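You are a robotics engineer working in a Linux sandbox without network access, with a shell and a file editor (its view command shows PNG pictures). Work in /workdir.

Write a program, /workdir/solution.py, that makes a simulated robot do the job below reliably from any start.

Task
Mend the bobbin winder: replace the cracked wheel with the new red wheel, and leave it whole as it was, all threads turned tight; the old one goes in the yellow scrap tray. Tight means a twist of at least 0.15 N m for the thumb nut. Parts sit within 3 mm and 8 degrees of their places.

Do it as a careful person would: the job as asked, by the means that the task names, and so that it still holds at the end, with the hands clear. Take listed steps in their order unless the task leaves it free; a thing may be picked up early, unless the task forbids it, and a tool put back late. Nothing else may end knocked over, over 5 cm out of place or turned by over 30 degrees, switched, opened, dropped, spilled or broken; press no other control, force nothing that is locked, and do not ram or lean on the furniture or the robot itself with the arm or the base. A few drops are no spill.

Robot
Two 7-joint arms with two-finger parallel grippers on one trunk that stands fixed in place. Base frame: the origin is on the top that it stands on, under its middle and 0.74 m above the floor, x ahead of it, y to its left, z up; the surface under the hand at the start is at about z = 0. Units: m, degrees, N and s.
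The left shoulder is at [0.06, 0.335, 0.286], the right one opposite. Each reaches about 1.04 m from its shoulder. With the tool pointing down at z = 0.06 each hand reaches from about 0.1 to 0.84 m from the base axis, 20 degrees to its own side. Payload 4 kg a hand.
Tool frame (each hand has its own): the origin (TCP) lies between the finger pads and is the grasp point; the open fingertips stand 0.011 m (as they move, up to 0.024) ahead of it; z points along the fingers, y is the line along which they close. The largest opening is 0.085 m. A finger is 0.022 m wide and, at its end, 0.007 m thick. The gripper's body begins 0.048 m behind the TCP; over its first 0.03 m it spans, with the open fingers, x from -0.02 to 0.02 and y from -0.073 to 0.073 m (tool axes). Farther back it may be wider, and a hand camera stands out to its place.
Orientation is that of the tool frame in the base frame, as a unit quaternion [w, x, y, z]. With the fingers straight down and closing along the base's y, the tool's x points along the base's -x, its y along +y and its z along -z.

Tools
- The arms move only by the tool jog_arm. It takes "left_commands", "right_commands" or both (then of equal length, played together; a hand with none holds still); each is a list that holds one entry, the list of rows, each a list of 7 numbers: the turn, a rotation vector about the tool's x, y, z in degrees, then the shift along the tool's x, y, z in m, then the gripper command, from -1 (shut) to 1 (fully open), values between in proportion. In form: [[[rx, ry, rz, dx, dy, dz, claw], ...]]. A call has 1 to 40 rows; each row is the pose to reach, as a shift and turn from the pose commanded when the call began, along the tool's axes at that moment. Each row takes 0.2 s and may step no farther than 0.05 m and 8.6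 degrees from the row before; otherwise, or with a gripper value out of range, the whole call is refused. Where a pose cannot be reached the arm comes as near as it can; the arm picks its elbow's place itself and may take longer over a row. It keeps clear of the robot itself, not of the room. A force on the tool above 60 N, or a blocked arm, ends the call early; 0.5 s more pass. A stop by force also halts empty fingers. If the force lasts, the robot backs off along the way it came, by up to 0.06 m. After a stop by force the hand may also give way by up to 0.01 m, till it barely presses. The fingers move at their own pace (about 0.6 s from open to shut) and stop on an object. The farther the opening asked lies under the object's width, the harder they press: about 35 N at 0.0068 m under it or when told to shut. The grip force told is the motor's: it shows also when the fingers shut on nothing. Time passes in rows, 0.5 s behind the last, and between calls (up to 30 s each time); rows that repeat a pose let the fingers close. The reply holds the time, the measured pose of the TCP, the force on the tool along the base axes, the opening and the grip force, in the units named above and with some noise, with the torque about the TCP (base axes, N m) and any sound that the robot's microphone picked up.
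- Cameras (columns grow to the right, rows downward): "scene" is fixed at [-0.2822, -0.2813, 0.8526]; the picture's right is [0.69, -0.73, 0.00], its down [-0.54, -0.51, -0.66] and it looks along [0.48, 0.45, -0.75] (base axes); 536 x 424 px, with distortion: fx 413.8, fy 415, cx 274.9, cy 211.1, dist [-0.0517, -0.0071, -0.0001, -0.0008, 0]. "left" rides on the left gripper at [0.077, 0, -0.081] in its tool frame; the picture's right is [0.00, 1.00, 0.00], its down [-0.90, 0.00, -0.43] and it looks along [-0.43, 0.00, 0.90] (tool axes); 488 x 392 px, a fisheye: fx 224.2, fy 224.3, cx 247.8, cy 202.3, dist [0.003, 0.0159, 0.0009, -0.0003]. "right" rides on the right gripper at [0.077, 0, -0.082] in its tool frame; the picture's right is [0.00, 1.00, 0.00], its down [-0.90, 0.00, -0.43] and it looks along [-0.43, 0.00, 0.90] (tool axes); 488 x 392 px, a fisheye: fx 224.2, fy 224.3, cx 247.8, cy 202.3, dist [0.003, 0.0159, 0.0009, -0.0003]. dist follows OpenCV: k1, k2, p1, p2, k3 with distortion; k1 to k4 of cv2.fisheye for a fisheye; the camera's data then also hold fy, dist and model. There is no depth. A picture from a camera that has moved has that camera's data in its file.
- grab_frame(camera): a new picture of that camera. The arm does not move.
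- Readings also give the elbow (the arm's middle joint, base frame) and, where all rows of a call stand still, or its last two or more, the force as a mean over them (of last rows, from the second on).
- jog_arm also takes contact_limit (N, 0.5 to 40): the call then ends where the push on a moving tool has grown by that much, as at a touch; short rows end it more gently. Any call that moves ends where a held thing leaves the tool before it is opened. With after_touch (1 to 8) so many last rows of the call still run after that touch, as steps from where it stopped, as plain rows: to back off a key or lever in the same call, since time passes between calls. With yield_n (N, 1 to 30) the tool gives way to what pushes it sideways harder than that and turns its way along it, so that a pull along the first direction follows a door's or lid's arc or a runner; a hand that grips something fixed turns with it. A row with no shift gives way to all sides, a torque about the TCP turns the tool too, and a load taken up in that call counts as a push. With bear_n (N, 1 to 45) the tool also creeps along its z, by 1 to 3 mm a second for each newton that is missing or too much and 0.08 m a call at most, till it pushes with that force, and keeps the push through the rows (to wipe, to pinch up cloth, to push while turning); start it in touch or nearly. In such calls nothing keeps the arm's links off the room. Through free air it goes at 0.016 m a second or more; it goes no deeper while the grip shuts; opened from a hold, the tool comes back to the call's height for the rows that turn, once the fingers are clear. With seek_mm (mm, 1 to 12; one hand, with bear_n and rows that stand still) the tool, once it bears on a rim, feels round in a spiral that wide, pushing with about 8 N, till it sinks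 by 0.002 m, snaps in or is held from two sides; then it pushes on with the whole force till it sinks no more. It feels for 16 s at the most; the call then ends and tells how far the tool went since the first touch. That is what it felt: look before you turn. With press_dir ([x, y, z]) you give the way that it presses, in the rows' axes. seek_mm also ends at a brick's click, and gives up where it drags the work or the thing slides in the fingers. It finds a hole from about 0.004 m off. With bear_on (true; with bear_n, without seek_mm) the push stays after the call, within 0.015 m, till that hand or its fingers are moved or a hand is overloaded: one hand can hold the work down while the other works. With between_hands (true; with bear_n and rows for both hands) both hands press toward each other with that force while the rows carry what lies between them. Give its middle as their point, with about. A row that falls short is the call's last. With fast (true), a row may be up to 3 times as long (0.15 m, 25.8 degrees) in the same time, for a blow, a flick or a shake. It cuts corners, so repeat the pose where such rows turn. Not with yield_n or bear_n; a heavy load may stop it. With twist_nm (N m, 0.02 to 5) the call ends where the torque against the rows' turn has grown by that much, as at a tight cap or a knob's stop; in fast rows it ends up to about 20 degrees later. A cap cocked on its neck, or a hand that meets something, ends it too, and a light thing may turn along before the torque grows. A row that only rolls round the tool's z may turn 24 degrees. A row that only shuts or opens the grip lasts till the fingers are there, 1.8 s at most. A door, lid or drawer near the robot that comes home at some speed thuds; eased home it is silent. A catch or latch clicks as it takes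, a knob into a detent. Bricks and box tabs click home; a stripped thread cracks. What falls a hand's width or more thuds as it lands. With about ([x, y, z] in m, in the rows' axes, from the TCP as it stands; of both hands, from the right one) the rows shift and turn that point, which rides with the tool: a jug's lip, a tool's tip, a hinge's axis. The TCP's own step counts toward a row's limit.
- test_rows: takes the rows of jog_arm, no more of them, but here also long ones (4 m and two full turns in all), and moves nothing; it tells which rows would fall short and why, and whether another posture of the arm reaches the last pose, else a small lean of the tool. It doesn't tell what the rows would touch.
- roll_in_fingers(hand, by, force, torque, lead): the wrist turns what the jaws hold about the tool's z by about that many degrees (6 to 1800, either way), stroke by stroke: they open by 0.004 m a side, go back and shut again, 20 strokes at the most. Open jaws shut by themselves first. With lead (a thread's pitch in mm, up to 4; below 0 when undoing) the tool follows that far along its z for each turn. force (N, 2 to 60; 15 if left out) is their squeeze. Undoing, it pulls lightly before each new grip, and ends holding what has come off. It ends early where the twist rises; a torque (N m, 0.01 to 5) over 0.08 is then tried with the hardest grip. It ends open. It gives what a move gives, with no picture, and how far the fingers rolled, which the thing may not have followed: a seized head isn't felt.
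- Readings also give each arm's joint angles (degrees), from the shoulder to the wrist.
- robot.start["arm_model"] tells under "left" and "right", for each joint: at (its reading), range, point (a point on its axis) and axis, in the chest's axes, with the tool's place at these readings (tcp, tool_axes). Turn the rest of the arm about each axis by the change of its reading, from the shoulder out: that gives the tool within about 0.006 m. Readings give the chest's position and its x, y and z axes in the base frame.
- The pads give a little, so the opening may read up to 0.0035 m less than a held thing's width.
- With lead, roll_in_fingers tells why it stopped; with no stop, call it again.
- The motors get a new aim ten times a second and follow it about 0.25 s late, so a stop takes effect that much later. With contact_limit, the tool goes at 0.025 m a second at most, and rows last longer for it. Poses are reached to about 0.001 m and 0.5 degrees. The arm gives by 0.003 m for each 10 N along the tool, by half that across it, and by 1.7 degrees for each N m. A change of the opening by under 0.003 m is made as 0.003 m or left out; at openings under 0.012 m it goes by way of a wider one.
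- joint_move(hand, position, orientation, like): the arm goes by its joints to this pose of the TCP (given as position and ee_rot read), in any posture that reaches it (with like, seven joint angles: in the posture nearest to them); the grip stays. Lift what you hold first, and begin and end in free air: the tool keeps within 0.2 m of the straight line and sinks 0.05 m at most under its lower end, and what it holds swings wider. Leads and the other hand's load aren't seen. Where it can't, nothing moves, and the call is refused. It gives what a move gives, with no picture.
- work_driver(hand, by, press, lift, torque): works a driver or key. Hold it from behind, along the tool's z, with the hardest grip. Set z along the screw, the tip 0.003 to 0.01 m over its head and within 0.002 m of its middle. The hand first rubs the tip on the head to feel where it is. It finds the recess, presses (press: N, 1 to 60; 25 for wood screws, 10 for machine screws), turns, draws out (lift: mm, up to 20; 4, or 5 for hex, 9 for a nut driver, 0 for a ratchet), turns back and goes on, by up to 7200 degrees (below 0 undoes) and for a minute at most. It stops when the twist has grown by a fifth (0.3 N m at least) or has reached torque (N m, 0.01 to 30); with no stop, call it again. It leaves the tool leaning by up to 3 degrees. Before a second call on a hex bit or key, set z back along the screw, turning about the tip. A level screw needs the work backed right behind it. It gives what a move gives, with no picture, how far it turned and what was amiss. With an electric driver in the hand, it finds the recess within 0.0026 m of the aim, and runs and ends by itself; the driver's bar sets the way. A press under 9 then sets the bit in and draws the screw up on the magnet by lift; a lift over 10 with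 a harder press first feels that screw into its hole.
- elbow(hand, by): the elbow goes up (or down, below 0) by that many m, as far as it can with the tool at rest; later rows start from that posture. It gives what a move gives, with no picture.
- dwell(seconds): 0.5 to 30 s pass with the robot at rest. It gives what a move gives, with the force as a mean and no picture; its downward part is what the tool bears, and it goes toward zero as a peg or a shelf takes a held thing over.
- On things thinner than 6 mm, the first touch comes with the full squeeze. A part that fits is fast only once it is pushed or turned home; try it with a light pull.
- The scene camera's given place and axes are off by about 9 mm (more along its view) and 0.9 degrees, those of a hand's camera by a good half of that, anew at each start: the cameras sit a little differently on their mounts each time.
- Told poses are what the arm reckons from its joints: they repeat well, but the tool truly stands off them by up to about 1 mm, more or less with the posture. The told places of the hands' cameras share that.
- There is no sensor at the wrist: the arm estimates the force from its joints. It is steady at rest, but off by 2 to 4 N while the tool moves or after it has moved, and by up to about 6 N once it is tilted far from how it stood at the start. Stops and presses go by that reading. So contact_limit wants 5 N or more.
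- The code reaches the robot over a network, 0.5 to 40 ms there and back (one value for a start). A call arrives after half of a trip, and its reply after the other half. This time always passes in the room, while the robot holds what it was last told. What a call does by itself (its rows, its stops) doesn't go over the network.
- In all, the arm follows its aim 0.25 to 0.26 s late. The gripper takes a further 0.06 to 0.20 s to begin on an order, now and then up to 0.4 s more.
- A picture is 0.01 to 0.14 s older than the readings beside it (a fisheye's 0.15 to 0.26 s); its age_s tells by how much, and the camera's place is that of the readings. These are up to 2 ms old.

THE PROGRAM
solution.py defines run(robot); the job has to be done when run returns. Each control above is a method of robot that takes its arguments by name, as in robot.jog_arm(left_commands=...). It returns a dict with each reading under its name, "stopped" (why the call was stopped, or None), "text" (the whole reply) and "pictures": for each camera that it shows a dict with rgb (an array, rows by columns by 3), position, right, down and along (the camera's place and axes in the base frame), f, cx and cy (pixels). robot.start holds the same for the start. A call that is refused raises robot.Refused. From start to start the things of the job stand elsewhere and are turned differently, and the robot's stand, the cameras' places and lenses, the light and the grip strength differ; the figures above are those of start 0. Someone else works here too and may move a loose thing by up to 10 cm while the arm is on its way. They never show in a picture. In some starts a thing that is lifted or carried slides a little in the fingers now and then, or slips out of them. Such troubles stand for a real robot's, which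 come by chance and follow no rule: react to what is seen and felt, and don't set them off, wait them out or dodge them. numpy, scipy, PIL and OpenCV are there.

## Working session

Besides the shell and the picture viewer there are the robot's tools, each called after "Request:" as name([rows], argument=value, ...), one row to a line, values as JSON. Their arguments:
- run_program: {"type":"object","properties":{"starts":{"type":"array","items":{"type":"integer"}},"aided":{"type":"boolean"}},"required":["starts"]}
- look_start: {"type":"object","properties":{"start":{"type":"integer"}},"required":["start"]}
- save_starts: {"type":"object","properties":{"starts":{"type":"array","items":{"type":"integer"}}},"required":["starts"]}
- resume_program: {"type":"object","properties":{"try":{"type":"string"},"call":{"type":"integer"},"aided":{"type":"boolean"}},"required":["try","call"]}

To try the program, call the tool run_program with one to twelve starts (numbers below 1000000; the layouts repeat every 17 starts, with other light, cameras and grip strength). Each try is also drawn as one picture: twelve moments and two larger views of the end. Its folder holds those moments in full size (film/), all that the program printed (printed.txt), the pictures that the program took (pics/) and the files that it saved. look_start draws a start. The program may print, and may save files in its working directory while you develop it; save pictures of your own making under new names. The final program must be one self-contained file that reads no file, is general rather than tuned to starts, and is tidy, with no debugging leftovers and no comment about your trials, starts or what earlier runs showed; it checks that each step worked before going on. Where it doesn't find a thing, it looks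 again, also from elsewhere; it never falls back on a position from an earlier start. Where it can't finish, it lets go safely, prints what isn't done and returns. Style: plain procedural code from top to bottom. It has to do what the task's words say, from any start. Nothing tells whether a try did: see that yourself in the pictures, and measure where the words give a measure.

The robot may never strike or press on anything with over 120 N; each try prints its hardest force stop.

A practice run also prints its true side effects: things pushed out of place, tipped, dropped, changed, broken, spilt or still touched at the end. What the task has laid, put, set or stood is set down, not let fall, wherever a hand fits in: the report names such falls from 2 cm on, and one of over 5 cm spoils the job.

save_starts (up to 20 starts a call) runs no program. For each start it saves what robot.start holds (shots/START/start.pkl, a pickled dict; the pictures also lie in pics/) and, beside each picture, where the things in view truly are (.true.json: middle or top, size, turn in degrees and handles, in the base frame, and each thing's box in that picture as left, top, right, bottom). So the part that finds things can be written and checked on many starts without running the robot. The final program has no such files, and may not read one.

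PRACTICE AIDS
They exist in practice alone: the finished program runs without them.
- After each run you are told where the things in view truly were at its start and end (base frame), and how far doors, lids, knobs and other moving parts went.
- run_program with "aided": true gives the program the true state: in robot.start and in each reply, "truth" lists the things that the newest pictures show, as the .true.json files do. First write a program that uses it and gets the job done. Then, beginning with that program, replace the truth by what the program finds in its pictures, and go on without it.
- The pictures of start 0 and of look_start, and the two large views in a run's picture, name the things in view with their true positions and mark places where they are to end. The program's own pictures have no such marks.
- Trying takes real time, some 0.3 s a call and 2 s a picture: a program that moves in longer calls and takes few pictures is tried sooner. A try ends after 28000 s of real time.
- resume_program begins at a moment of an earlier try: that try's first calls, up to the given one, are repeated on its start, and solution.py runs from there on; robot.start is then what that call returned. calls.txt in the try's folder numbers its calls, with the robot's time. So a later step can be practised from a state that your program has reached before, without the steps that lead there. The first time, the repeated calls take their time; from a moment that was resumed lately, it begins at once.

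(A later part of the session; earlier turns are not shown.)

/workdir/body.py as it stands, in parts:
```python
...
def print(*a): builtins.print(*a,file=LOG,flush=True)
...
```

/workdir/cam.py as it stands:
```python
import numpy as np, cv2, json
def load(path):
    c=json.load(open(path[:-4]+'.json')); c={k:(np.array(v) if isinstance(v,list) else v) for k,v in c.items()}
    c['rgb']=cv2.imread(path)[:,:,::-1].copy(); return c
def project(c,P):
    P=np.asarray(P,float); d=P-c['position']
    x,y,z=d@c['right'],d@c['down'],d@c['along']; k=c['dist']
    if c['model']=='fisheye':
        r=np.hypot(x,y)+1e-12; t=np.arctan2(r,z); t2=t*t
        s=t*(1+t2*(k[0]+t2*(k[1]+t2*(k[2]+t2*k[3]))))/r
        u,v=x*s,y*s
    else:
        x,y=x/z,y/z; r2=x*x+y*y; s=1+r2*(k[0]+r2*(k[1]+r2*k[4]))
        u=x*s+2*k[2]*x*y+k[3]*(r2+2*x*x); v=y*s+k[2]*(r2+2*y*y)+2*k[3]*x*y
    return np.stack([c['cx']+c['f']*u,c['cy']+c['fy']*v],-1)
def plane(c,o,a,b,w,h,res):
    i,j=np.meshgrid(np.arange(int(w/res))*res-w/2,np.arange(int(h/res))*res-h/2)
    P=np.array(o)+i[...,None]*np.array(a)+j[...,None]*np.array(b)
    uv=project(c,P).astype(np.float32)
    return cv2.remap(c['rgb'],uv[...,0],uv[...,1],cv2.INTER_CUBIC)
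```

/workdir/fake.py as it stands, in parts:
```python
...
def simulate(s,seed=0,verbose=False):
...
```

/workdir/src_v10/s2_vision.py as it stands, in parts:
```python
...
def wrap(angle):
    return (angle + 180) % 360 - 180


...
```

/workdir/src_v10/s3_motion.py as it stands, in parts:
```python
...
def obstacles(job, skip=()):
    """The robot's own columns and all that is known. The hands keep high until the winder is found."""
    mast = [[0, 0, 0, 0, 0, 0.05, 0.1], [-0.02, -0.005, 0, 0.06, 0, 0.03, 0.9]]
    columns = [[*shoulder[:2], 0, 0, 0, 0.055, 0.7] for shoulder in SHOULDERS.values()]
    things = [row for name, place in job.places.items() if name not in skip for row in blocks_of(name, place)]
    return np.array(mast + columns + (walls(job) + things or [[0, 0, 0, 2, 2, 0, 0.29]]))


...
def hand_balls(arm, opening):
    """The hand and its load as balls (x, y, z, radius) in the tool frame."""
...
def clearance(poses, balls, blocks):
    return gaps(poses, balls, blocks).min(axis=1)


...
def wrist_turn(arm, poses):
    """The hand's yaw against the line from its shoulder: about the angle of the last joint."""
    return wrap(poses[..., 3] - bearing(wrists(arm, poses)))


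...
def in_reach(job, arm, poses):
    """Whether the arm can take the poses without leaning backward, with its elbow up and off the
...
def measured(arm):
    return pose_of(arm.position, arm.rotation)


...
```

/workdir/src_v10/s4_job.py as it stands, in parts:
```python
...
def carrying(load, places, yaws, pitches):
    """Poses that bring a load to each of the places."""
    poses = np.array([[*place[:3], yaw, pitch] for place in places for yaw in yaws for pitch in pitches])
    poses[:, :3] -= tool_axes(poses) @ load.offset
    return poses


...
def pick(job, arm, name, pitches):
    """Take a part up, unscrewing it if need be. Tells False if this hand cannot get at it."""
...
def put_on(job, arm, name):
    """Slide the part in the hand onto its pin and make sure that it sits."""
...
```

View /workdir/v/missed_041.png

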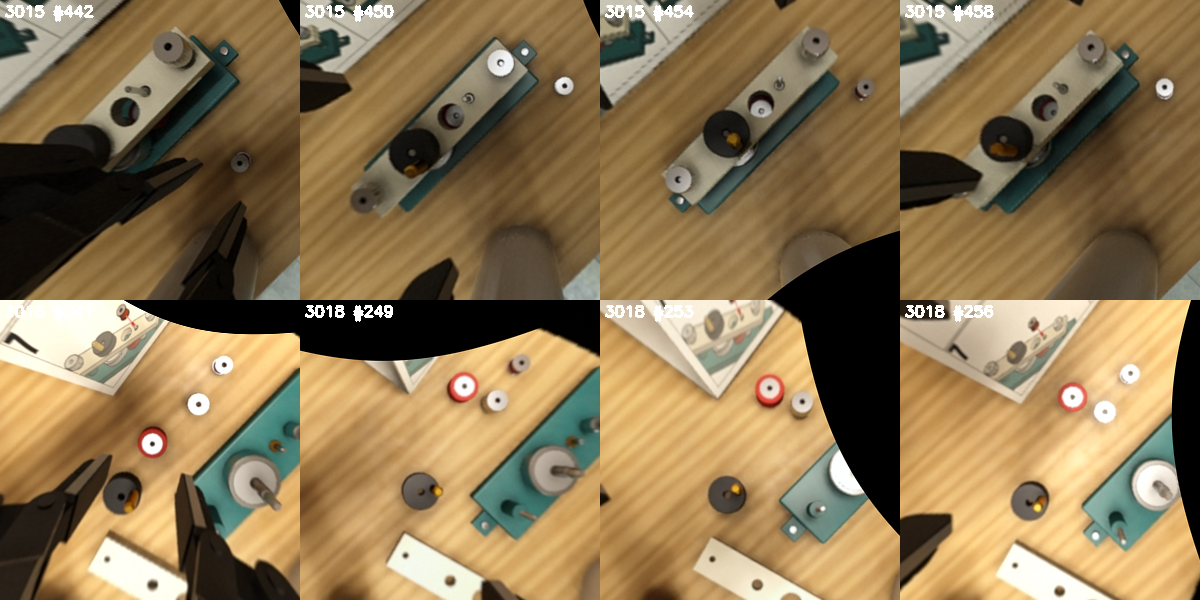

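Request:
run_program(starts=[3025,3026,3027,3028,3029,3042,3043,3044,3045,3046,3052,3057], aided=false)

```text
start 3025: the program ran to its end; ended at 1042 s after 492 calls; force stops 0; side effects: none; picture: runs/042_start3025/film.png
truly, at the start (base frame, m): drive wheel middle [0.21, -0.231, 0.034], turned -45.0 degrees; red wheel middle [0.065, -0.193, 0.006], turned 80.0 degrees; winder cover middle [0.23, -0.252, 0.039], turned -45.0 degrees; crank wheel middle [0.21, -0.231, 0.06], turned -45.0 degrees; orange bobbin middle [0.261, -0.282, 0.05], turned -45.0 degrees; thumb nut middle [0.167, -0.188, 0.05], turned -45.0 degrees; thumb nut middle [0.294, -0.315, 0.05], turned -45.0 degrees; cracked wheel middle [0.242, -0.263, 0.02], turned -45.0 degrees; winder scrap top [0.311, -0.409, 0.004], turned -171.0 degrees; leaflet middle [0.349, -0.142, 0.133], turned -45.0 degrees; yellow scrap tray middle [0.311, -0.409, 0.013], turned -171.0 degrees
truly, at the end (base frame, m): drive wheel middle [0.21, -0.232, 0.034], turned -43.0 degrees; red wheel middle [0.242, -0.263, 0.02], turned -108.0 degrees; winder cover middle [0.231, -0.252, 0.038], turned -45.0 degrees; crank wheel middle [0.21, -0.231, 0.06], turned 17.0 degrees; orange bobbin middle [0.261, -0.282, 0.05], turned -44.0 degrees; thumb nut middle [0.167, -0.188, 0.05], turned -45.0 degrees; thumb nut middle [0.294, -0.315, 0.05], turned 23.0 degrees; cracked wheel middle [0.311, -0.405, 0.01], turned -75.0 degrees; winder scrap top [0.311, -0.409, 0.004], turned -171.0 degrees; leaflet middle [0.349, -0.142, 0.133], turned -45.0 degrees; yellow scrap tray middle [0.311, -0.409, 0.013], turned -171.0 degrees
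Setback: the red wheel was not between the fingers.
Setback: the left hand did not get where it was sent.
Setback: the cover is not where it was.
The winder is mended and the cracked wheel is in the tray.

start 3026: the program ran to its end; ended at 848 s after 398 calls; force stops 0; side effects: none; picture: runs/042_start3026/film.png
truly, at the start (base frame, m): drive wheel middle [0.185, 0.188, 0.034], turned -90.0 degrees; winding spindle middle [0.185, 0.116, 0.035], turned -90.0 degrees; red wheel middle [0.1, 0.186, 0.006], turned -117.0 degrees; winder cover middle [0.185, 0.159, 0.039], turned -90.0 degrees; crank wheel middle [0.185, 0.188, 0.06], turned -90.0 degrees; orange bobbin middle [0.185, 0.116, 0.05], turned -90.0 degrees; thumb nut middle [0.185, 0.249, 0.05], turned -90.0 degrees; thumb nut middle [0.185, 0.069, 0.05], turned -90.0 degrees; cracked wheel middle [0.185, 0.143, 0.02], turned -90.0 degrees; winder scrap top [0.145, -0.15, 0.004], turned -90.0 degrees; leaflet middle [0.5, 0.103, 0.133], turned -87.0 degrees
truly, at the end (base frame, m): drive wheel middle [0.185, 0.188, 0.034], turned -90.0 degrees; winding spindle middle [0.185, 0.117, 0.035], turned -90.0 degrees; red wheel middle [0.185, 0.143, 0.02], turned -71.0 degrees; winder cover middle [0.185, 0.16, 0.038], turned -90.0 degrees; crank wheel middle [0.185, 0.188, 0.06], turned -90.0 degrees; orange bobbin middle [0.185, 0.117, 0.05], turned -75.0 degrees; thumb nut middle [0.185, 0.249, 0.05], turned -41.0 degrees; thumb nut middle [0.185, 0.069, 0.05], turned -20.0 degrees; cracked wheel middle [0.148, -0.135, 0.01], turned -135.0 degrees; winder scrap top [0.145, -0.15, 0.004], turned -90.0 degrees; leaflet middle [0.5, 0.103, 0.133], turned -87.0 degrees
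Setback: the first nut slipped out of the fingers.
The winder is mended and the cracked wheel is in the tray.

start 3027: the program ran to its end; ended at 876 s after 411 calls; force stops 0; side effects: none; picture: runs/042_start3027/film.png
truly, at the start (base frame, m): drive wheel middle [0.21, -0.231, 0.034], turned -45.0 degrees; red wheel middle [0.001, -0.168, 0.006], turned -28.0 degrees; winder cover middle [0.23, -0.252, 0.039], turned -45.0 degrees; crank wheel middle [0.21, -0.231, 0.06], turned -45.0 degrees; orange bobbin middle [0.261, -0.282, 0.05], turned -45.0 degrees; thumb nut middle [0.167, -0.188, 0.05], turned -45.0 degrees; thumb nut middle [0.294, -0.315, 0.05], turned -45.0 degrees; cracked wheel middle [0.242, -0.263, 0.02], turned -45.0 degrees; winder scrap top [0.421, -0.499, 0.004], turned -45.0 degrees; leaflet middle [0.413, -0.079, 0.133], turned -33.0 degrees; yellow scrap tray middle [0.421, -0.499, 0.013], turned -45.0 degrees
truly, at the end (base frame, m): drive wheel middle [0.21, -0.231, 0.034], turned -45.0 degrees; winding spindle middle [0.261, -0.282, 0.035], turned -45.0 degrees; red wheel middle [0.242, -0.263, 0.02], turned 78.0 degrees; winder cover middle [0.231, -0.253, 0.038], turned -45.0 degrees; crank wheel middle [0.21, -0.231, 0.06], turned -45.0 degrees; orange bobbin middle [0.261, -0.282, 0.05], turned -45.0 degrees; thumb nut middle [0.167, -0.188, 0.05], turned 9.0 degrees; thumb nut middle [0.294, -0.315, 0.05], turned 16.0 degrees; cracked wheel middle [0.418, -0.497, 0.01], turned -30.0 degrees; winder scrap top [0.421, -0.499, 0.004], turned -45.0 degrees; leaflet middle [0.413, -0.079, 0.133], turned -33.0 degrees; yellow scrap tray middle [0.421, -0.499, 0.013], turned -45.0 degrees
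The winder is mended and the cracked wheel is in the tray.

start 3028: the program ran to its end; ended at 831 s after 377 calls; force stops 0; side effects: none; picture: runs/042_start3028/film.png
truly, at the start (base frame, m): drive wheel middle [0.21, -0.231, 0.034], turned -45.0 degrees; red wheel middle [0.073, -0.126, 0.006], turned 15.0 degrees; winder cover middle [0.23, -0.252, 0.039], turned -45.0 degrees; crank wheel middle [0.21, -0.231, 0.06], turned -45.0 degrees; orange bobbin middle [0.261, -0.282, 0.05], turned -45.0 degrees; thumb nut middle [0.167, -0.188, 0.05], turned -45.0 degrees; thumb nut middle [0.294, -0.315, 0.05], turned -45.0 degrees; cracked wheel middle [0.242, -0.263, 0.02], turned -45.0 degrees; winder scrap top [0.367, -0.378, 0.004], turned 32.0 degrees; leaflet middle [0.371, -0.116, 0.133], turned -45.0 degrees; yellow scrap tray middle [0.367, -0.378, 0.013], turned 32.0 degrees
truly, at the end (base frame, m): drive wheel middle [0.21, -0.231, 0.034], turned -45.0 degrees; winding spindle middle [0.261, -0.282, 0.035], turned -45.0 degrees; red wheel middle [0.242, -0.263, 0.02], turned 76.0 degrees; winder cover middle [0.231, -0.251, 0.038], turned -45.0 degrees; crank wheel middle [0.21, -0.232, 0.06], turned -45.0 degrees; orange bobbin middle [0.261, -0.282, 0.05], turned -45.0 degrees; thumb nut middle [0.167, -0.188, 0.05], turned 29.0 degrees; thumb nut middle [0.294, -0.315, 0.05], turned 19.0 degrees; cracked wheel middle [0.365, -0.378, 0.01], turned -60.0 degrees; winder scrap top [0.367, -0.378, 0.004], turned 32.0 degrees; leaflet middle [0.371, -0.116, 0.133], turned -45.0 degrees; yellow scrap tray middle [0.367, -0.378, 0.013], turned 32.0 degrees
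The winder is mended and the cracked wheel is in the tray.

start 3029: the program ran to its end; ended at 816 s after 386 calls; force stops 0; side effects: none; picture: runs/042_start3029/film.png
truly, at the start (base frame, m): drive wheel middle [0.185, 0.188, 0.034], turned -90.0 degrees; winding spindle middle [0.185, 0.116, 0.035], turned -90.0 degrees; red wheel middle [0.003, 0.21, 0.006], turned 159.0 degrees; winder cover middle [0.185, 0.159, 0.039], turned -90.0 degrees; crank wheel middle [0.185, 0.188, 0.06], turned -90.0 degrees; orange bobbin middle [0.185, 0.116, 0.05], turned -90.0 degrees; thumb nut middle [0.185, 0.249, 0.05], turned -90.0 degrees; thumb nut middle [0.185, 0.069, 0.05], turned -90.0 degrees; cracked wheel middle [0.185, 0.143, 0.02], turned -90.0 degrees; winder scrap top [0.145, -0.15, 0.004], turned -90.0 degrees; leaflet middle [0.478, 0.202, 0.133], turned -80.0 degrees
truly, at the end (base frame, m): drive wheel middle [0.185, 0.188, 0.034], turned -88.0 degrees; winding spindle middle [0.185, 0.116, 0.035], turned -88.0 degrees; red wheel middle [0.185, 0.143, 0.02], turned 128.0 degrees; winder cover middle [0.185, 0.16, 0.038], turned -90.0 degrees; crank wheel middle [0.185, 0.188, 0.06], turned -90.0 degrees; orange bobbin middle [0.185, 0.116, 0.05], turned -75.0 degrees; thumb nut middle [0.185, 0.249, 0.05], turned -18.0 degrees; thumb nut middle [0.185, 0.069, 0.05], turned -2.0 degrees; cracked wheel middle [0.142, -0.149, 0.01], turned -134.0 degrees; winder scrap top [0.145, -0.15, 0.004], turned -90.0 degrees; leaflet middle [0.478, 0.202, 0.133], turned -80.0 degrees
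The winder is mended and the cracked wheel is in the tray.

start 3042: the program ran to its end; ended at 873 s after 423 calls; force stops 0; side effects: none; picture: runs/042_start3042/film.png
truly, at the start (base frame, m): drive wheel middle [0.21, -0.231, 0.034], turned -45.0 degrees; red wheel middle [0.065, -0.193, 0.006], turned 80.0 degrees; winder cover middle [0.23, -0.252, 0.039], turned -45.0 degrees; crank wheel middle [0.21, -0.231, 0.06], turned -45.0 degrees; orange bobbin middle [0.261, -0.282, 0.05], turned -45.0 degrees; thumb nut middle [0.167, -0.188, 0.05], turned -45.0 degrees; thumb nut middle [0.294, -0.315, 0.05], turned -45.0 degrees; cracked wheel middle [0.242, -0.263, 0.02], turned -45.0 degrees; winder scrap top [0.311, -0.409, 0.004], turned -171.0 degrees; leaflet middle [0.349, -0.142, 0.133], turned -45.0 degrees; yellow scrap tray middle [0.311, -0.409, 0.013], turned -171.0 degrees
truly, at the end (base frame, m): drive wheel middle [0.21, -0.231, 0.034], turned -45.0 degrees; winding spindle middle [0.261, -0.282, 0.035], turned -45.0 degrees; red wheel middle [0.242, -0.263, 0.02], turned -175.0 degrees; winder cover middle [0.231, -0.252, 0.038], turned -45.0 degrees; crank wheel middle [0.21, -0.231, 0.06], turned 15.0 degrees; orange bobbin middle [0.261, -0.282, 0.05], turned -45.0 degrees; thumb nut middle [0.167, -0.188, 0.05], turned 7.0 degrees; thumb nut middle [0.294, -0.315, 0.05], turned 23.0 degrees; cracked wheel middle [0.308, -0.411, 0.01], turned -88.0 degrees; winder scrap top [0.311, -0.409, 0.004], turned -171.0 degrees; leaflet middle [0.349, -0.142, 0.133], turned -45.0 degrees; yellow scrap tray middle [0.311, -0.409, 0.013], turned -171.0 degrees
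The winder is mended and the cracked wheel is in the tray.

start 3043: the program ran to its end; ended at 833 s after 386 calls; force stops 0; side effects: none; picture: runs/042_start3043/film.png
truly, at the start (base frame, m): drive wheel middle [0.185, 0.188, 0.034], turned -90.0 degrees; winding spindle middle [0.185, 0.116, 0.035], turned -90.0 degrees; red wheel middle [0.1, 0.186, 0.006], turned -117.0 degrees; winder cover middle [0.185, 0.159, 0.039], turned -90.0 degrees; crank wheel middle [0.185, 0.188, 0.06], turned -90.0 degrees; orange bobbin middle [0.185, 0.116, 0.05], turned -90.0 degrees; thumb nut middle [0.185, 0.249, 0.05], turned -90.0 degrees; thumb nut middle [0.185, 0.069, 0.05], turned -90.0 degrees; cracked wheel middle [0.185, 0.143, 0.02], turned -90.0 degrees; winder scrap top [0.145, -0.15, 0.004], turned -90.0 degrees; leaflet middle [0.5, 0.103, 0.133], turned -87.0 degrees; yellow scrap tray middle [0.145, -0.15, 0.013], turned -90.0 degrees
truly, at the end (base frame, m): drive wheel middle [0.185, 0.188, 0.034], turned -90.0 degrees; winding spindle middle [0.185, 0.116, 0.035], turned -91.0 degrees; red wheel middle [0.185, 0.142, 0.02], turned -72.0 degrees; winder cover middle [0.185, 0.159, 0.038], turned -90.0 degrees; crank wheel middle [0.186, 0.188, 0.06], turned -90.0 degrees; orange bobbin middle [0.185, 0.116, 0.05], turned -75.0 degrees; thumb nut middle [0.185, 0.249, 0.05], turned -35.0 degrees; thumb nut middle [0.185, 0.069, 0.05], turned -12.0 degrees; cracked wheel middle [0.148, -0.134, 0.01], turned -135.0 degrees; winder scrap top [0.145, -0.15, 0.004], turned -90.0 degrees; leaflet middle [0.5, 0.103, 0.133], turned -87.0 degrees
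The winder is mended and the cracked wheel is in the tray.

start 3044: the program ran to its end; ended at 1147 s after 683 calls; force stops 0; side effects: none; picture: runs/042_start3044/film.png
truly, at the start (base frame, m): drive wheel middle [0.21, -0.231, 0.034], turned -45.0 degrees; red wheel middle [0.001, -0.168, 0.006], turned -28.0 degrees; winder cover middle [0.231, -0.252, 0.039], turned -45.0 degrees; crank wheel middle [0.21, -0.231, 0.06], turned -45.0 degrees; orange bobbin middle [0.261, -0.282, 0.05], turned -45.0 degrees; thumb nut middle [0.167, -0.188, 0.05], turned -45.0 degrees; thumb nut middle [0.294, -0.315, 0.05], turned -45.0 degrees; cracked wheel middle [0.242, -0.263, 0.02], turned -45.0 degrees; winder scrap top [0.421, -0.499, 0.004], turned -45.0 degrees; leaflet middle [0.413, -0.079, 0.133], turned -33.0 degrees; yellow scrap tray middle [0.421, -0.499, 0.013], turned -45.0 degrees
truly, at the end (base frame, m): drive wheel middle [0.21, -0.231, 0.034], turned -45.0 degrees; winding spindle middle [0.261, -0.282, 0.035], turned -45.0 degrees; red wheel middle [0.242, -0.263, 0.02], turned -43.0 degrees; winder cover middle [0.23, -0.252, 0.038], turned -45.0 degrees; crank wheel middle [0.21, -0.232, 0.06], turned -44.0 degrees; orange bobbin middle [0.261, -0.282, 0.05], turned -30.0 degrees; thumb nut middle [0.167, -0.188, 0.05], turned 13.0 degrees; thumb nut middle [0.294, -0.315, 0.05], turned 21.0 degrees; cracked wheel middle [0.417, -0.497, 0.01], turned -30.0 degrees; winder scrap top [0.421, -0.498, 0.004], turned -45.0 degrees; leaflet middle [0.413, -0.079, 0.133], turned -33.0 degrees; yellow scrap tray middle [0.421, -0.498, 0.013], turned -45.0 degrees
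Setback: the tray is not where it was.
Setback: the cracked wheel is not where it was.
The winder is mended and the cracked wheel is in the tray.

start 3045: the program ran to its end; ended at 852 s after 395 calls; force stops 0; side effects: none; picture: runs/042_start3045/film.png
truly, at the start (base frame, m): drive wheel middle [0.21, -0.231, 0.034], turned -45.0 degrees; winding spindle middle [0.261, -0.282, 0.035], turned -45.0 degrees; red wheel middle [0.073, -0.126, 0.006], turned 15.0 degrees; winder cover middle [0.23, -0.252, 0.039], turned -45.0 degrees; crank wheel middle [0.21, -0.231, 0.06], turned -45.0 degrees; orange bobbin middle [0.261, -0.282, 0.05], turned -45.0 degrees; thumb nut middle [0.167, -0.188, 0.05], turned -45.0 degrees; thumb nut middle [0.294, -0.315, 0.05], turned -45.0 degrees; cracked wheel middle [0.242, -0.263, 0.02], turned -45.0 degrees; winder scrap top [0.367, -0.378, 0.004], turned 32.0 degrees; leaflet middle [0.371, -0.116, 0.133], turned -45.0 degrees; yellow scrap tray middle [0.367, -0.378, 0.013], turned 32.0 degrees
truly, at the end (base frame, m): drive wheel middle [0.21, -0.232, 0.034], turned -45.0 degrees; red wheel middle [0.242, -0.263, 0.02], turned 105.0 degrees; winder cover middle [0.231, -0.253, 0.038], turned -45.0 degrees; crank wheel middle [0.21, -0.232, 0.06], turned -45.0 degrees; orange bobbin middle [0.261, -0.282, 0.05], turned -45.0 degrees; thumb nut middle [0.167, -0.188, 0.05], turned 104.0 degrees; thumb nut middle [0.294, -0.315, 0.05], turned 29.0 degrees; cracked wheel middle [0.365, -0.372, 0.01], turned -60.0 degrees; winder scrap top [0.367, -0.379, 0.004], turned 32.0 degrees; leaflet middle [0.371, -0.116, 0.133], turned -45.0 degrees; yellow scrap tray middle [0.367, -0.379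, 0.013], turned 32.0 degrees
The winder is mended and the cracked wheel is in the tray.

start 3046: the program ran to its end; ended at 862 s after 393 calls; force stops 0; side effects: none; picture: runs/042_start3046/film.png
truly, at the start (base frame, m): drive wheel middle [0.185, 0.188, 0.034], turned -90.0 degrees; winding spindle middle [0.185, 0.116, 0.035], turned -90.0 degrees; red wheel middle [0.003, 0.21, 0.006], turned 159.0 degrees; winder cover middle [0.185, 0.159, 0.039], turned -90.0 degrees; crank wheel middle [0.185, 0.188, 0.06], turned -90.0 degrees; orange bobbin middle [0.185, 0.116, 0.05], turned -90.0 degrees; thumb nut middle [0.185, 0.249, 0.05], turned -90.0 degrees; thumb nut middle [0.185, 0.069, 0.05], turned -90.0 degrees; cracked wheel middle [0.185, 0.143, 0.02], turned -90.0 degrees; winder scrap top [0.145, -0.15, 0.004], turned -90.0 degrees; leaflet middle [0.478, 0.202, 0.133], turned -80.0 degrees; yellow scrap tray middle [0.145, -0.15, 0.013], turned -90.0 degrees
truly, at the end (base frame, m): drive wheel middle [0.185, 0.188, 0.034], turned -90.0 degrees; winding spindle middle [0.185, 0.117, 0.035], turned -91.0 degrees; red wheel middle [0.185, 0.143, 0.02], turned 127.0 degrees; winder cover middle [0.185, 0.16, 0.038], turned -90.0 degrees; crank wheel middle [0.185, 0.188, 0.06], turned -90.0 degrees; orange bobbin middle [0.185, 0.117, 0.05], turned -75.0 degrees; thumb nut middle [0.185, 0.249, 0.05], turned -25.0 degrees; thumb nut middle [0.185, 0.069, 0.05], turned 0.0 degrees; cracked wheel middle [0.148, -0.14, 0.01], turned -135.0 degrees; winder scrap top [0.145, -0.15, 0.004], turned -90.0 degrees; leaflet middle [0.478, 0.202, 0.133], turned -80.0 degrees
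The winder is mended and the cracked wheel is in the tray.

start 3052: the program ran to its end; ended at 856 s after 394 calls; force stops 0; side effects: none; picture: runs/042_start3052/film.png
truly, at the start (base frame, m): drive wheel middle [0.21, -0.231, 0.034], turned -45.0 degrees; red wheel middle [0.246, -0.123, 0.006], turned -38.0 degrees; winder cover middle [0.23, -0.252, 0.039], turned -45.0 degrees; crank wheel middle [0.21, -0.231, 0.06], turned -45.0 degrees; orange bobbin middle [0.261, -0.282, 0.05], turned -45.0 degrees; thumb nut middle [0.167, -0.188, 0.05], turned -45.0 degrees; thumb nut middle [0.294, -0.315, 0.05], turned -45.0 degrees; cracked wheel middle [0.242, -0.263, 0.02], turned -45.0 degrees; winder scrap top [0.421, -0.499, 0.004], turned -45.0 degrees; yellow scrap tray middle [0.421, -0.499, 0.013], turned -45.0 degrees; leaflet middle [0.526, -0.128, 0.133], turned -38.0 degrees
truly, at the end (base frame, m): drive wheel middle [0.21, -0.231, 0.034], turned -45.0 degrees; red wheel middle [0.242, -0.263, 0.02], turned -23.0 degrees; winder cover middle [0.231, -0.252, 0.038], turned -45.0 degrees; crank wheel middle [0.21, -0.231, 0.06], turned -45.0 degrees; orange bobbin middle [0.261, -0.283, 0.05], turned -30.0 degrees; thumb nut middle [0.167, -0.188, 0.05], turned 90.0 degrees; thumb nut middle [0.294, -0.315, 0.05], turned 68.0 degrees; cracked wheel middle [0.417, -0.496, 0.01], turned 11.0 degrees; winder scrap top [0.421, -0.499, 0.004], turned -45.0 degrees; leaflet middle [0.526, -0.128, 0.133], turned -38.0 degrees; yellow scrap tray middle [0.421, -0.499, 0.013], turned -45.0 degrees
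The winder is mended and the cracked wheel is in the tray.

start 3057: the program ran to its end; ended at 787 s after 366 calls; force stops 0; side effects: none; picture: runs/042_start3057/film.png
truly, at the start (base frame, m): drive wheel middle [0.185, 0.188, 0.034], turned -90.0 degrees; winding spindle middle [0.185, 0.116, 0.035], turned -90.0 degrees; red wheel middle [0.049, 0.192, 0.006], turned 152.0 degrees; winder cover middle [0.185, 0.159, 0.039], turned -90.0 degrees; crank wheel middle [0.185, 0.188, 0.06], turned -90.0 degrees; orange bobbin middle [0.185, 0.116, 0.05], turned -90.0 degrees; thumb nut middle [0.185, 0.249, 0.05], turned -90.0 degrees; thumb nut middle [0.185, 0.069, 0.05], turned -90.0 degrees; cracked wheel middle [0.185, 0.143, 0.02], turned -90.0 degrees; winder scrap top [0.145, -0.15, 0.004], turned -90.0 degrees; leaflet middle [0.494, 0.206, 0.133], turned -86.0 degrees
truly, at the end (base frame, m): drive wheel middle [0.185, 0.188, 0.034], turned -90.0 degrees; winding spindle middle [0.185, 0.117, 0.035], turned -90.0 degrees; red wheel middle [0.185, 0.143, 0.02], turned 106.0 degrees; winder cover middle [0.186, 0.159, 0.038], turned -90.0 degrees; crank wheel middle [0.186, 0.188, 0.06], turned -90.0 degrees; orange bobbin middle [0.185, 0.117, 0.05], turned -75.0 degrees; thumb nut middle [0.185, 0.249, 0.05], turned -40.0 degrees; thumb nut middle [0.185, 0.069, 0.05], turned -4.0 degrees; cracked wheel middle [0.148, -0.14, 0.01], turned -135.0 degrees; winder scrap top [0.145, -0.15, 0.004], turned -90.0 degrees; leaflet middle [0.494, 0.206, 0.133], turned -86.0 degrees
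The winder is mended and the cracked wheel is in the tray.
```

```bash
cd /workdir; cat > t40.py <<'E'
import fake, numpy as np, sys
from types import SimpleNamespace as NS
orig=fake.module
def module(*a):
    g=orig(*a); G=NS(**g); pick,put_on,park,ranked=g['pick'],g['put_on'],g['park'],g['ranked']
    def pk(job,arm,name,p):
        place=job.places[name]; r=pick(job,arm,name,p)
        if name=='crank' and V: print(' pick',r,place.round(3),'hand',G.measured(arm).round(3),'turn',arm.load and arm.load.turn,job.turns['crank'])
        return r
    def po(job,arm,name):
        if name=='crank' and V:
            ch=np.array([0,-60,60,-120,120,180]); P=G.carrying(arm.load,[job.seats[name]],job.seats[name][3]-arm.load.turn+ch,[0])
            print(' seat',ch,'reach',G.in_reach(job,arm,P),'turn',G.wrist_turn(arm,P).round(),'room',G.clearance(P,G.hand_balls(arm,0.04),G.obstacles(job)).round(4))
        put_on(job,arm,name)
        if name=='crank': print('CRANK',round(G.wrap(job.places[name][3]-job.seats[name][3])),end=' ')
    g.update(pick=pk,put_on=po); return g
fake.module=module; V='-v' in sys.argv
for a in sys.argv[1:]:
    if a!='-v': fake.simulate(*map(int,a.split(':')))
E
python3 t40.py 16 -v | cut -c1-260; grep -h 'crank wheel' /dev/null; diff <(sed -n '/^def put_on/,/^def in_tray/p' src_v9/s4_job.py) <(sed -n '/^def put_on/,/^def in_tray/p' src/s4_job.py); diff <(sed -n '/^def approach_grip/,/^def held_square/p' src_v9/s4_job.py) <(sed -n '/^def approach_grip/,/^def held_square/p' src/s4_job.py); ls runs/042_start3042/pics | grep png | tr '\n' ' '
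```

```text
 pick True [  0.209  -0.231   0.044 -45.   ] hand [  0.209  -0.231   0.092 225.     -0.   ] turn 90 90
 pick True [ 0.11  -0.132  0.    15.   ] hand [  0.11   -0.132   0.06  -75.     -0.   ] turn 90 90
 seat [   0  -60   60 -120  120  180] reach [ True  True  True False  True  True] turn [ -60. -120.    0. -180.   60.  120.] room [-0.004 -0.004 -0.004 -0.004 -0.004 -0.004]
CRANK 0 16 0 OK t 667 cpu 3/7 pics 19 gap (0.0018, 'scrap', [0.309, -0.403, 0.029, -75.0, 14.0]) downs ['lbob', 'lcra', 'lfir', 'lsec', 'lcov', 'lcra']
     no route 150 left [ 0.294 -0.316  0.092  4.809  0.   ] [ 0.125  0.078  0.062 15.     0.   ]
     no route 450 left [ 0.294 -0.316  0.092  4.809  0.   ] [ 0.125  0.078  0.062 15.     0.   ]
     no route 150 left [ 0.294 -0.316  0.092  4.809  0.   ] [  0.14    0.078   0.062 255.      0.   ]
5c5
<     shares, facets = np.array([0, -0.2, 0.2, -0.4, 0.4]), thing.facets
---
>     shares, facets = grip_shares(job, name), thing.facets
8c8
<     elif tilt:
---
>     elif tilt and not thing.length:
17c17,19
<     if tilt:
---
>     if tilt and thing.length:
>         poses, costs = edgewise_grips(job, arm, poses, costs, tilt)
>     elif tilt:
000_left.png 000_right.png 000_scene.png 009_left.png 014_left.png 020_left.png 025_left.png 028_left.png 033_left.png 037_left.png 234_left.png 238_left.png 242_left.png 254_left.png 259_left.png 264_left.png 272_left.png 277_left.png 281_left.png 291_left.png 352_left.png 363_left.png 438_left.png 450_left.png 456_left.png 460_left.png 468_left.png 473_left.png 
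```

View /workdir/runs/042_start3042/film.png

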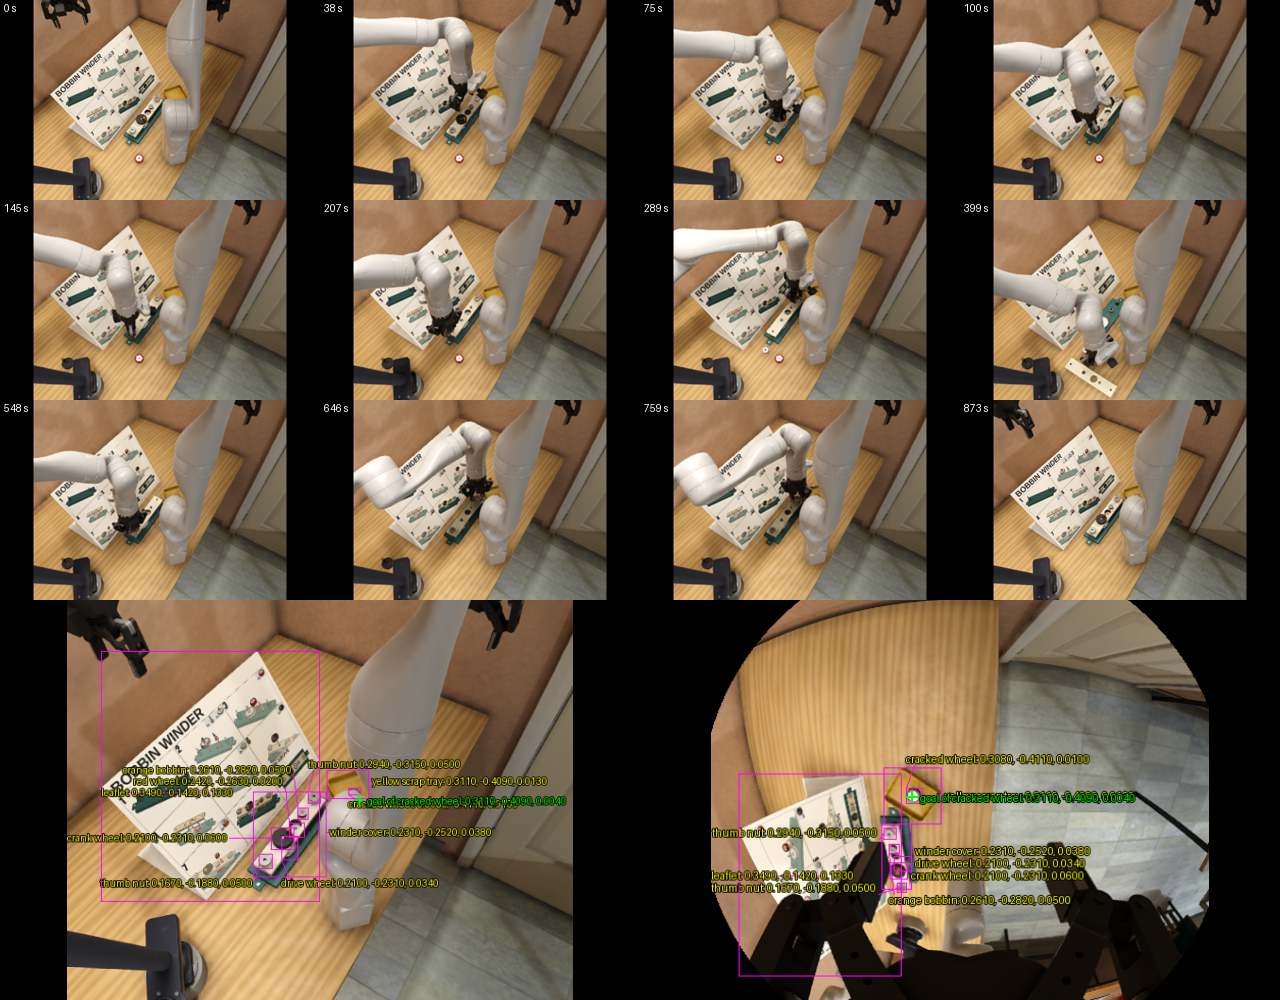

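```bash
cd /workdir && python3 - <<'E'
import numpy as np, cv2, glob
from cam import load, plane
rows=[]
for run,ns in (('042_start3042',(438,450,456)),('042_start3025',None),('037_start2022',None)):
    fs=sorted(glob.glob(f'runs/{run}/pics/*_left.png'),key=lambda f:int(f.split('/')[-1].split('_')[0]))[-6:-3]
    row=[]
    for f in fs:
        c=load(f); r=c['right']; yaw=np.degrees(np.arctan2(r[1],r[0]))+90
        x=np.array([np.cos(np.radians(yaw)),np.sin(np.radians(yaw)),0]); tcp=c['position']-0.077*x-[0,0,0.081]
        print(f,'yaw %.1f'%yaw,'tcp',tcp.round(3),'along',c['along'].round(2))
        row.append(cv2.resize(c['rgb'][:,:,::-1],None,fx=0.85,fy=0.85))
    rows.append(np.hstack(row))
cv2.imwrite('v/crank_042.png',np.vstack(rows))
E
sed -n '385,412p' runs/042_start3042/calls.txt | cut -c1-110
```

```text
runs/042_start3042/pics/438_left.png yaw 45.0 tcp [0.109 0.077 0.089] along [-0.3 -0.3 -0.9]
runs/042_start3042/pics/450_left.png yaw -74.9 tcp [ 0.209 -0.231  0.093] along [-0.12  0.41 -0.9 ]
runs/042_start3042/pics/456_left.png yaw -75.2 tcp [ 0.21  -0.229  0.12 ] along [-0.11  0.42 -0.9 ]
runs/042_start3025/pics/511_left.png yaw 47.4 tcp [ 0.186 -0.312  0.089] along [-0.29 -0.32 -0.9 ]
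runs/042_start3025/pics/521_left.png yaw -74.3 tcp [ 0.209 -0.231  0.093] along [-0.12  0.41 -0.9 ]
runs/042_start3025/pics/528_left.png yaw -73.7 tcp [ 0.21  -0.233  0.12 ] along [-0.12  0.41 -0.9 ]
runs/037_start2022/pics/415_left.png yaw 269.5 tcp [0.127 0.077 0.089] along [ 0.    0.43 -0.9 ]
runs/037_start2022/pics/424_left.png yaw 225.0 tcp [ 0.21  -0.233  0.093] along [ 0.3  0.3 -0.9]
runs/037_start2022/pics/429_left.png yaw 224.5 tcp [ 0.209 -0.232  0.12 ] along [ 0.31  0.3  -0.9 ]
385 828.5 s grab_frame
386 829.6 s jog_arm
387 831.6 s jog_arm
388 833.2 s jog_arm
389 834.5 s jog_arm
390 834.6 s test_rows
391 834.8 s test_rows
392 834.9 s test_rows
393 836.6 s jog_arm
394 839.2 s jog_arm
395 841.3 s jog_arm
396 843.4 s jog_arm
397 843.4 s grab_frame
398 844.4 s jog_arm
399 847.0 s jog_arm
400 848.1 s jog_arm
401 849.6 s jog_arm
402 849.7 s grab_frame
403 849.8 s test_rows
404 851.5 s jog_arm
405 852.8 s jog_arm
406 852.8 s grab_frame
407 854.0 s jog_arm
408 855.9 s jog_arm
409 857.0 s jog_arm
410 858.3 s jog_arm
411 858.4 s test_rows
412 860.2 s jog_arm
```

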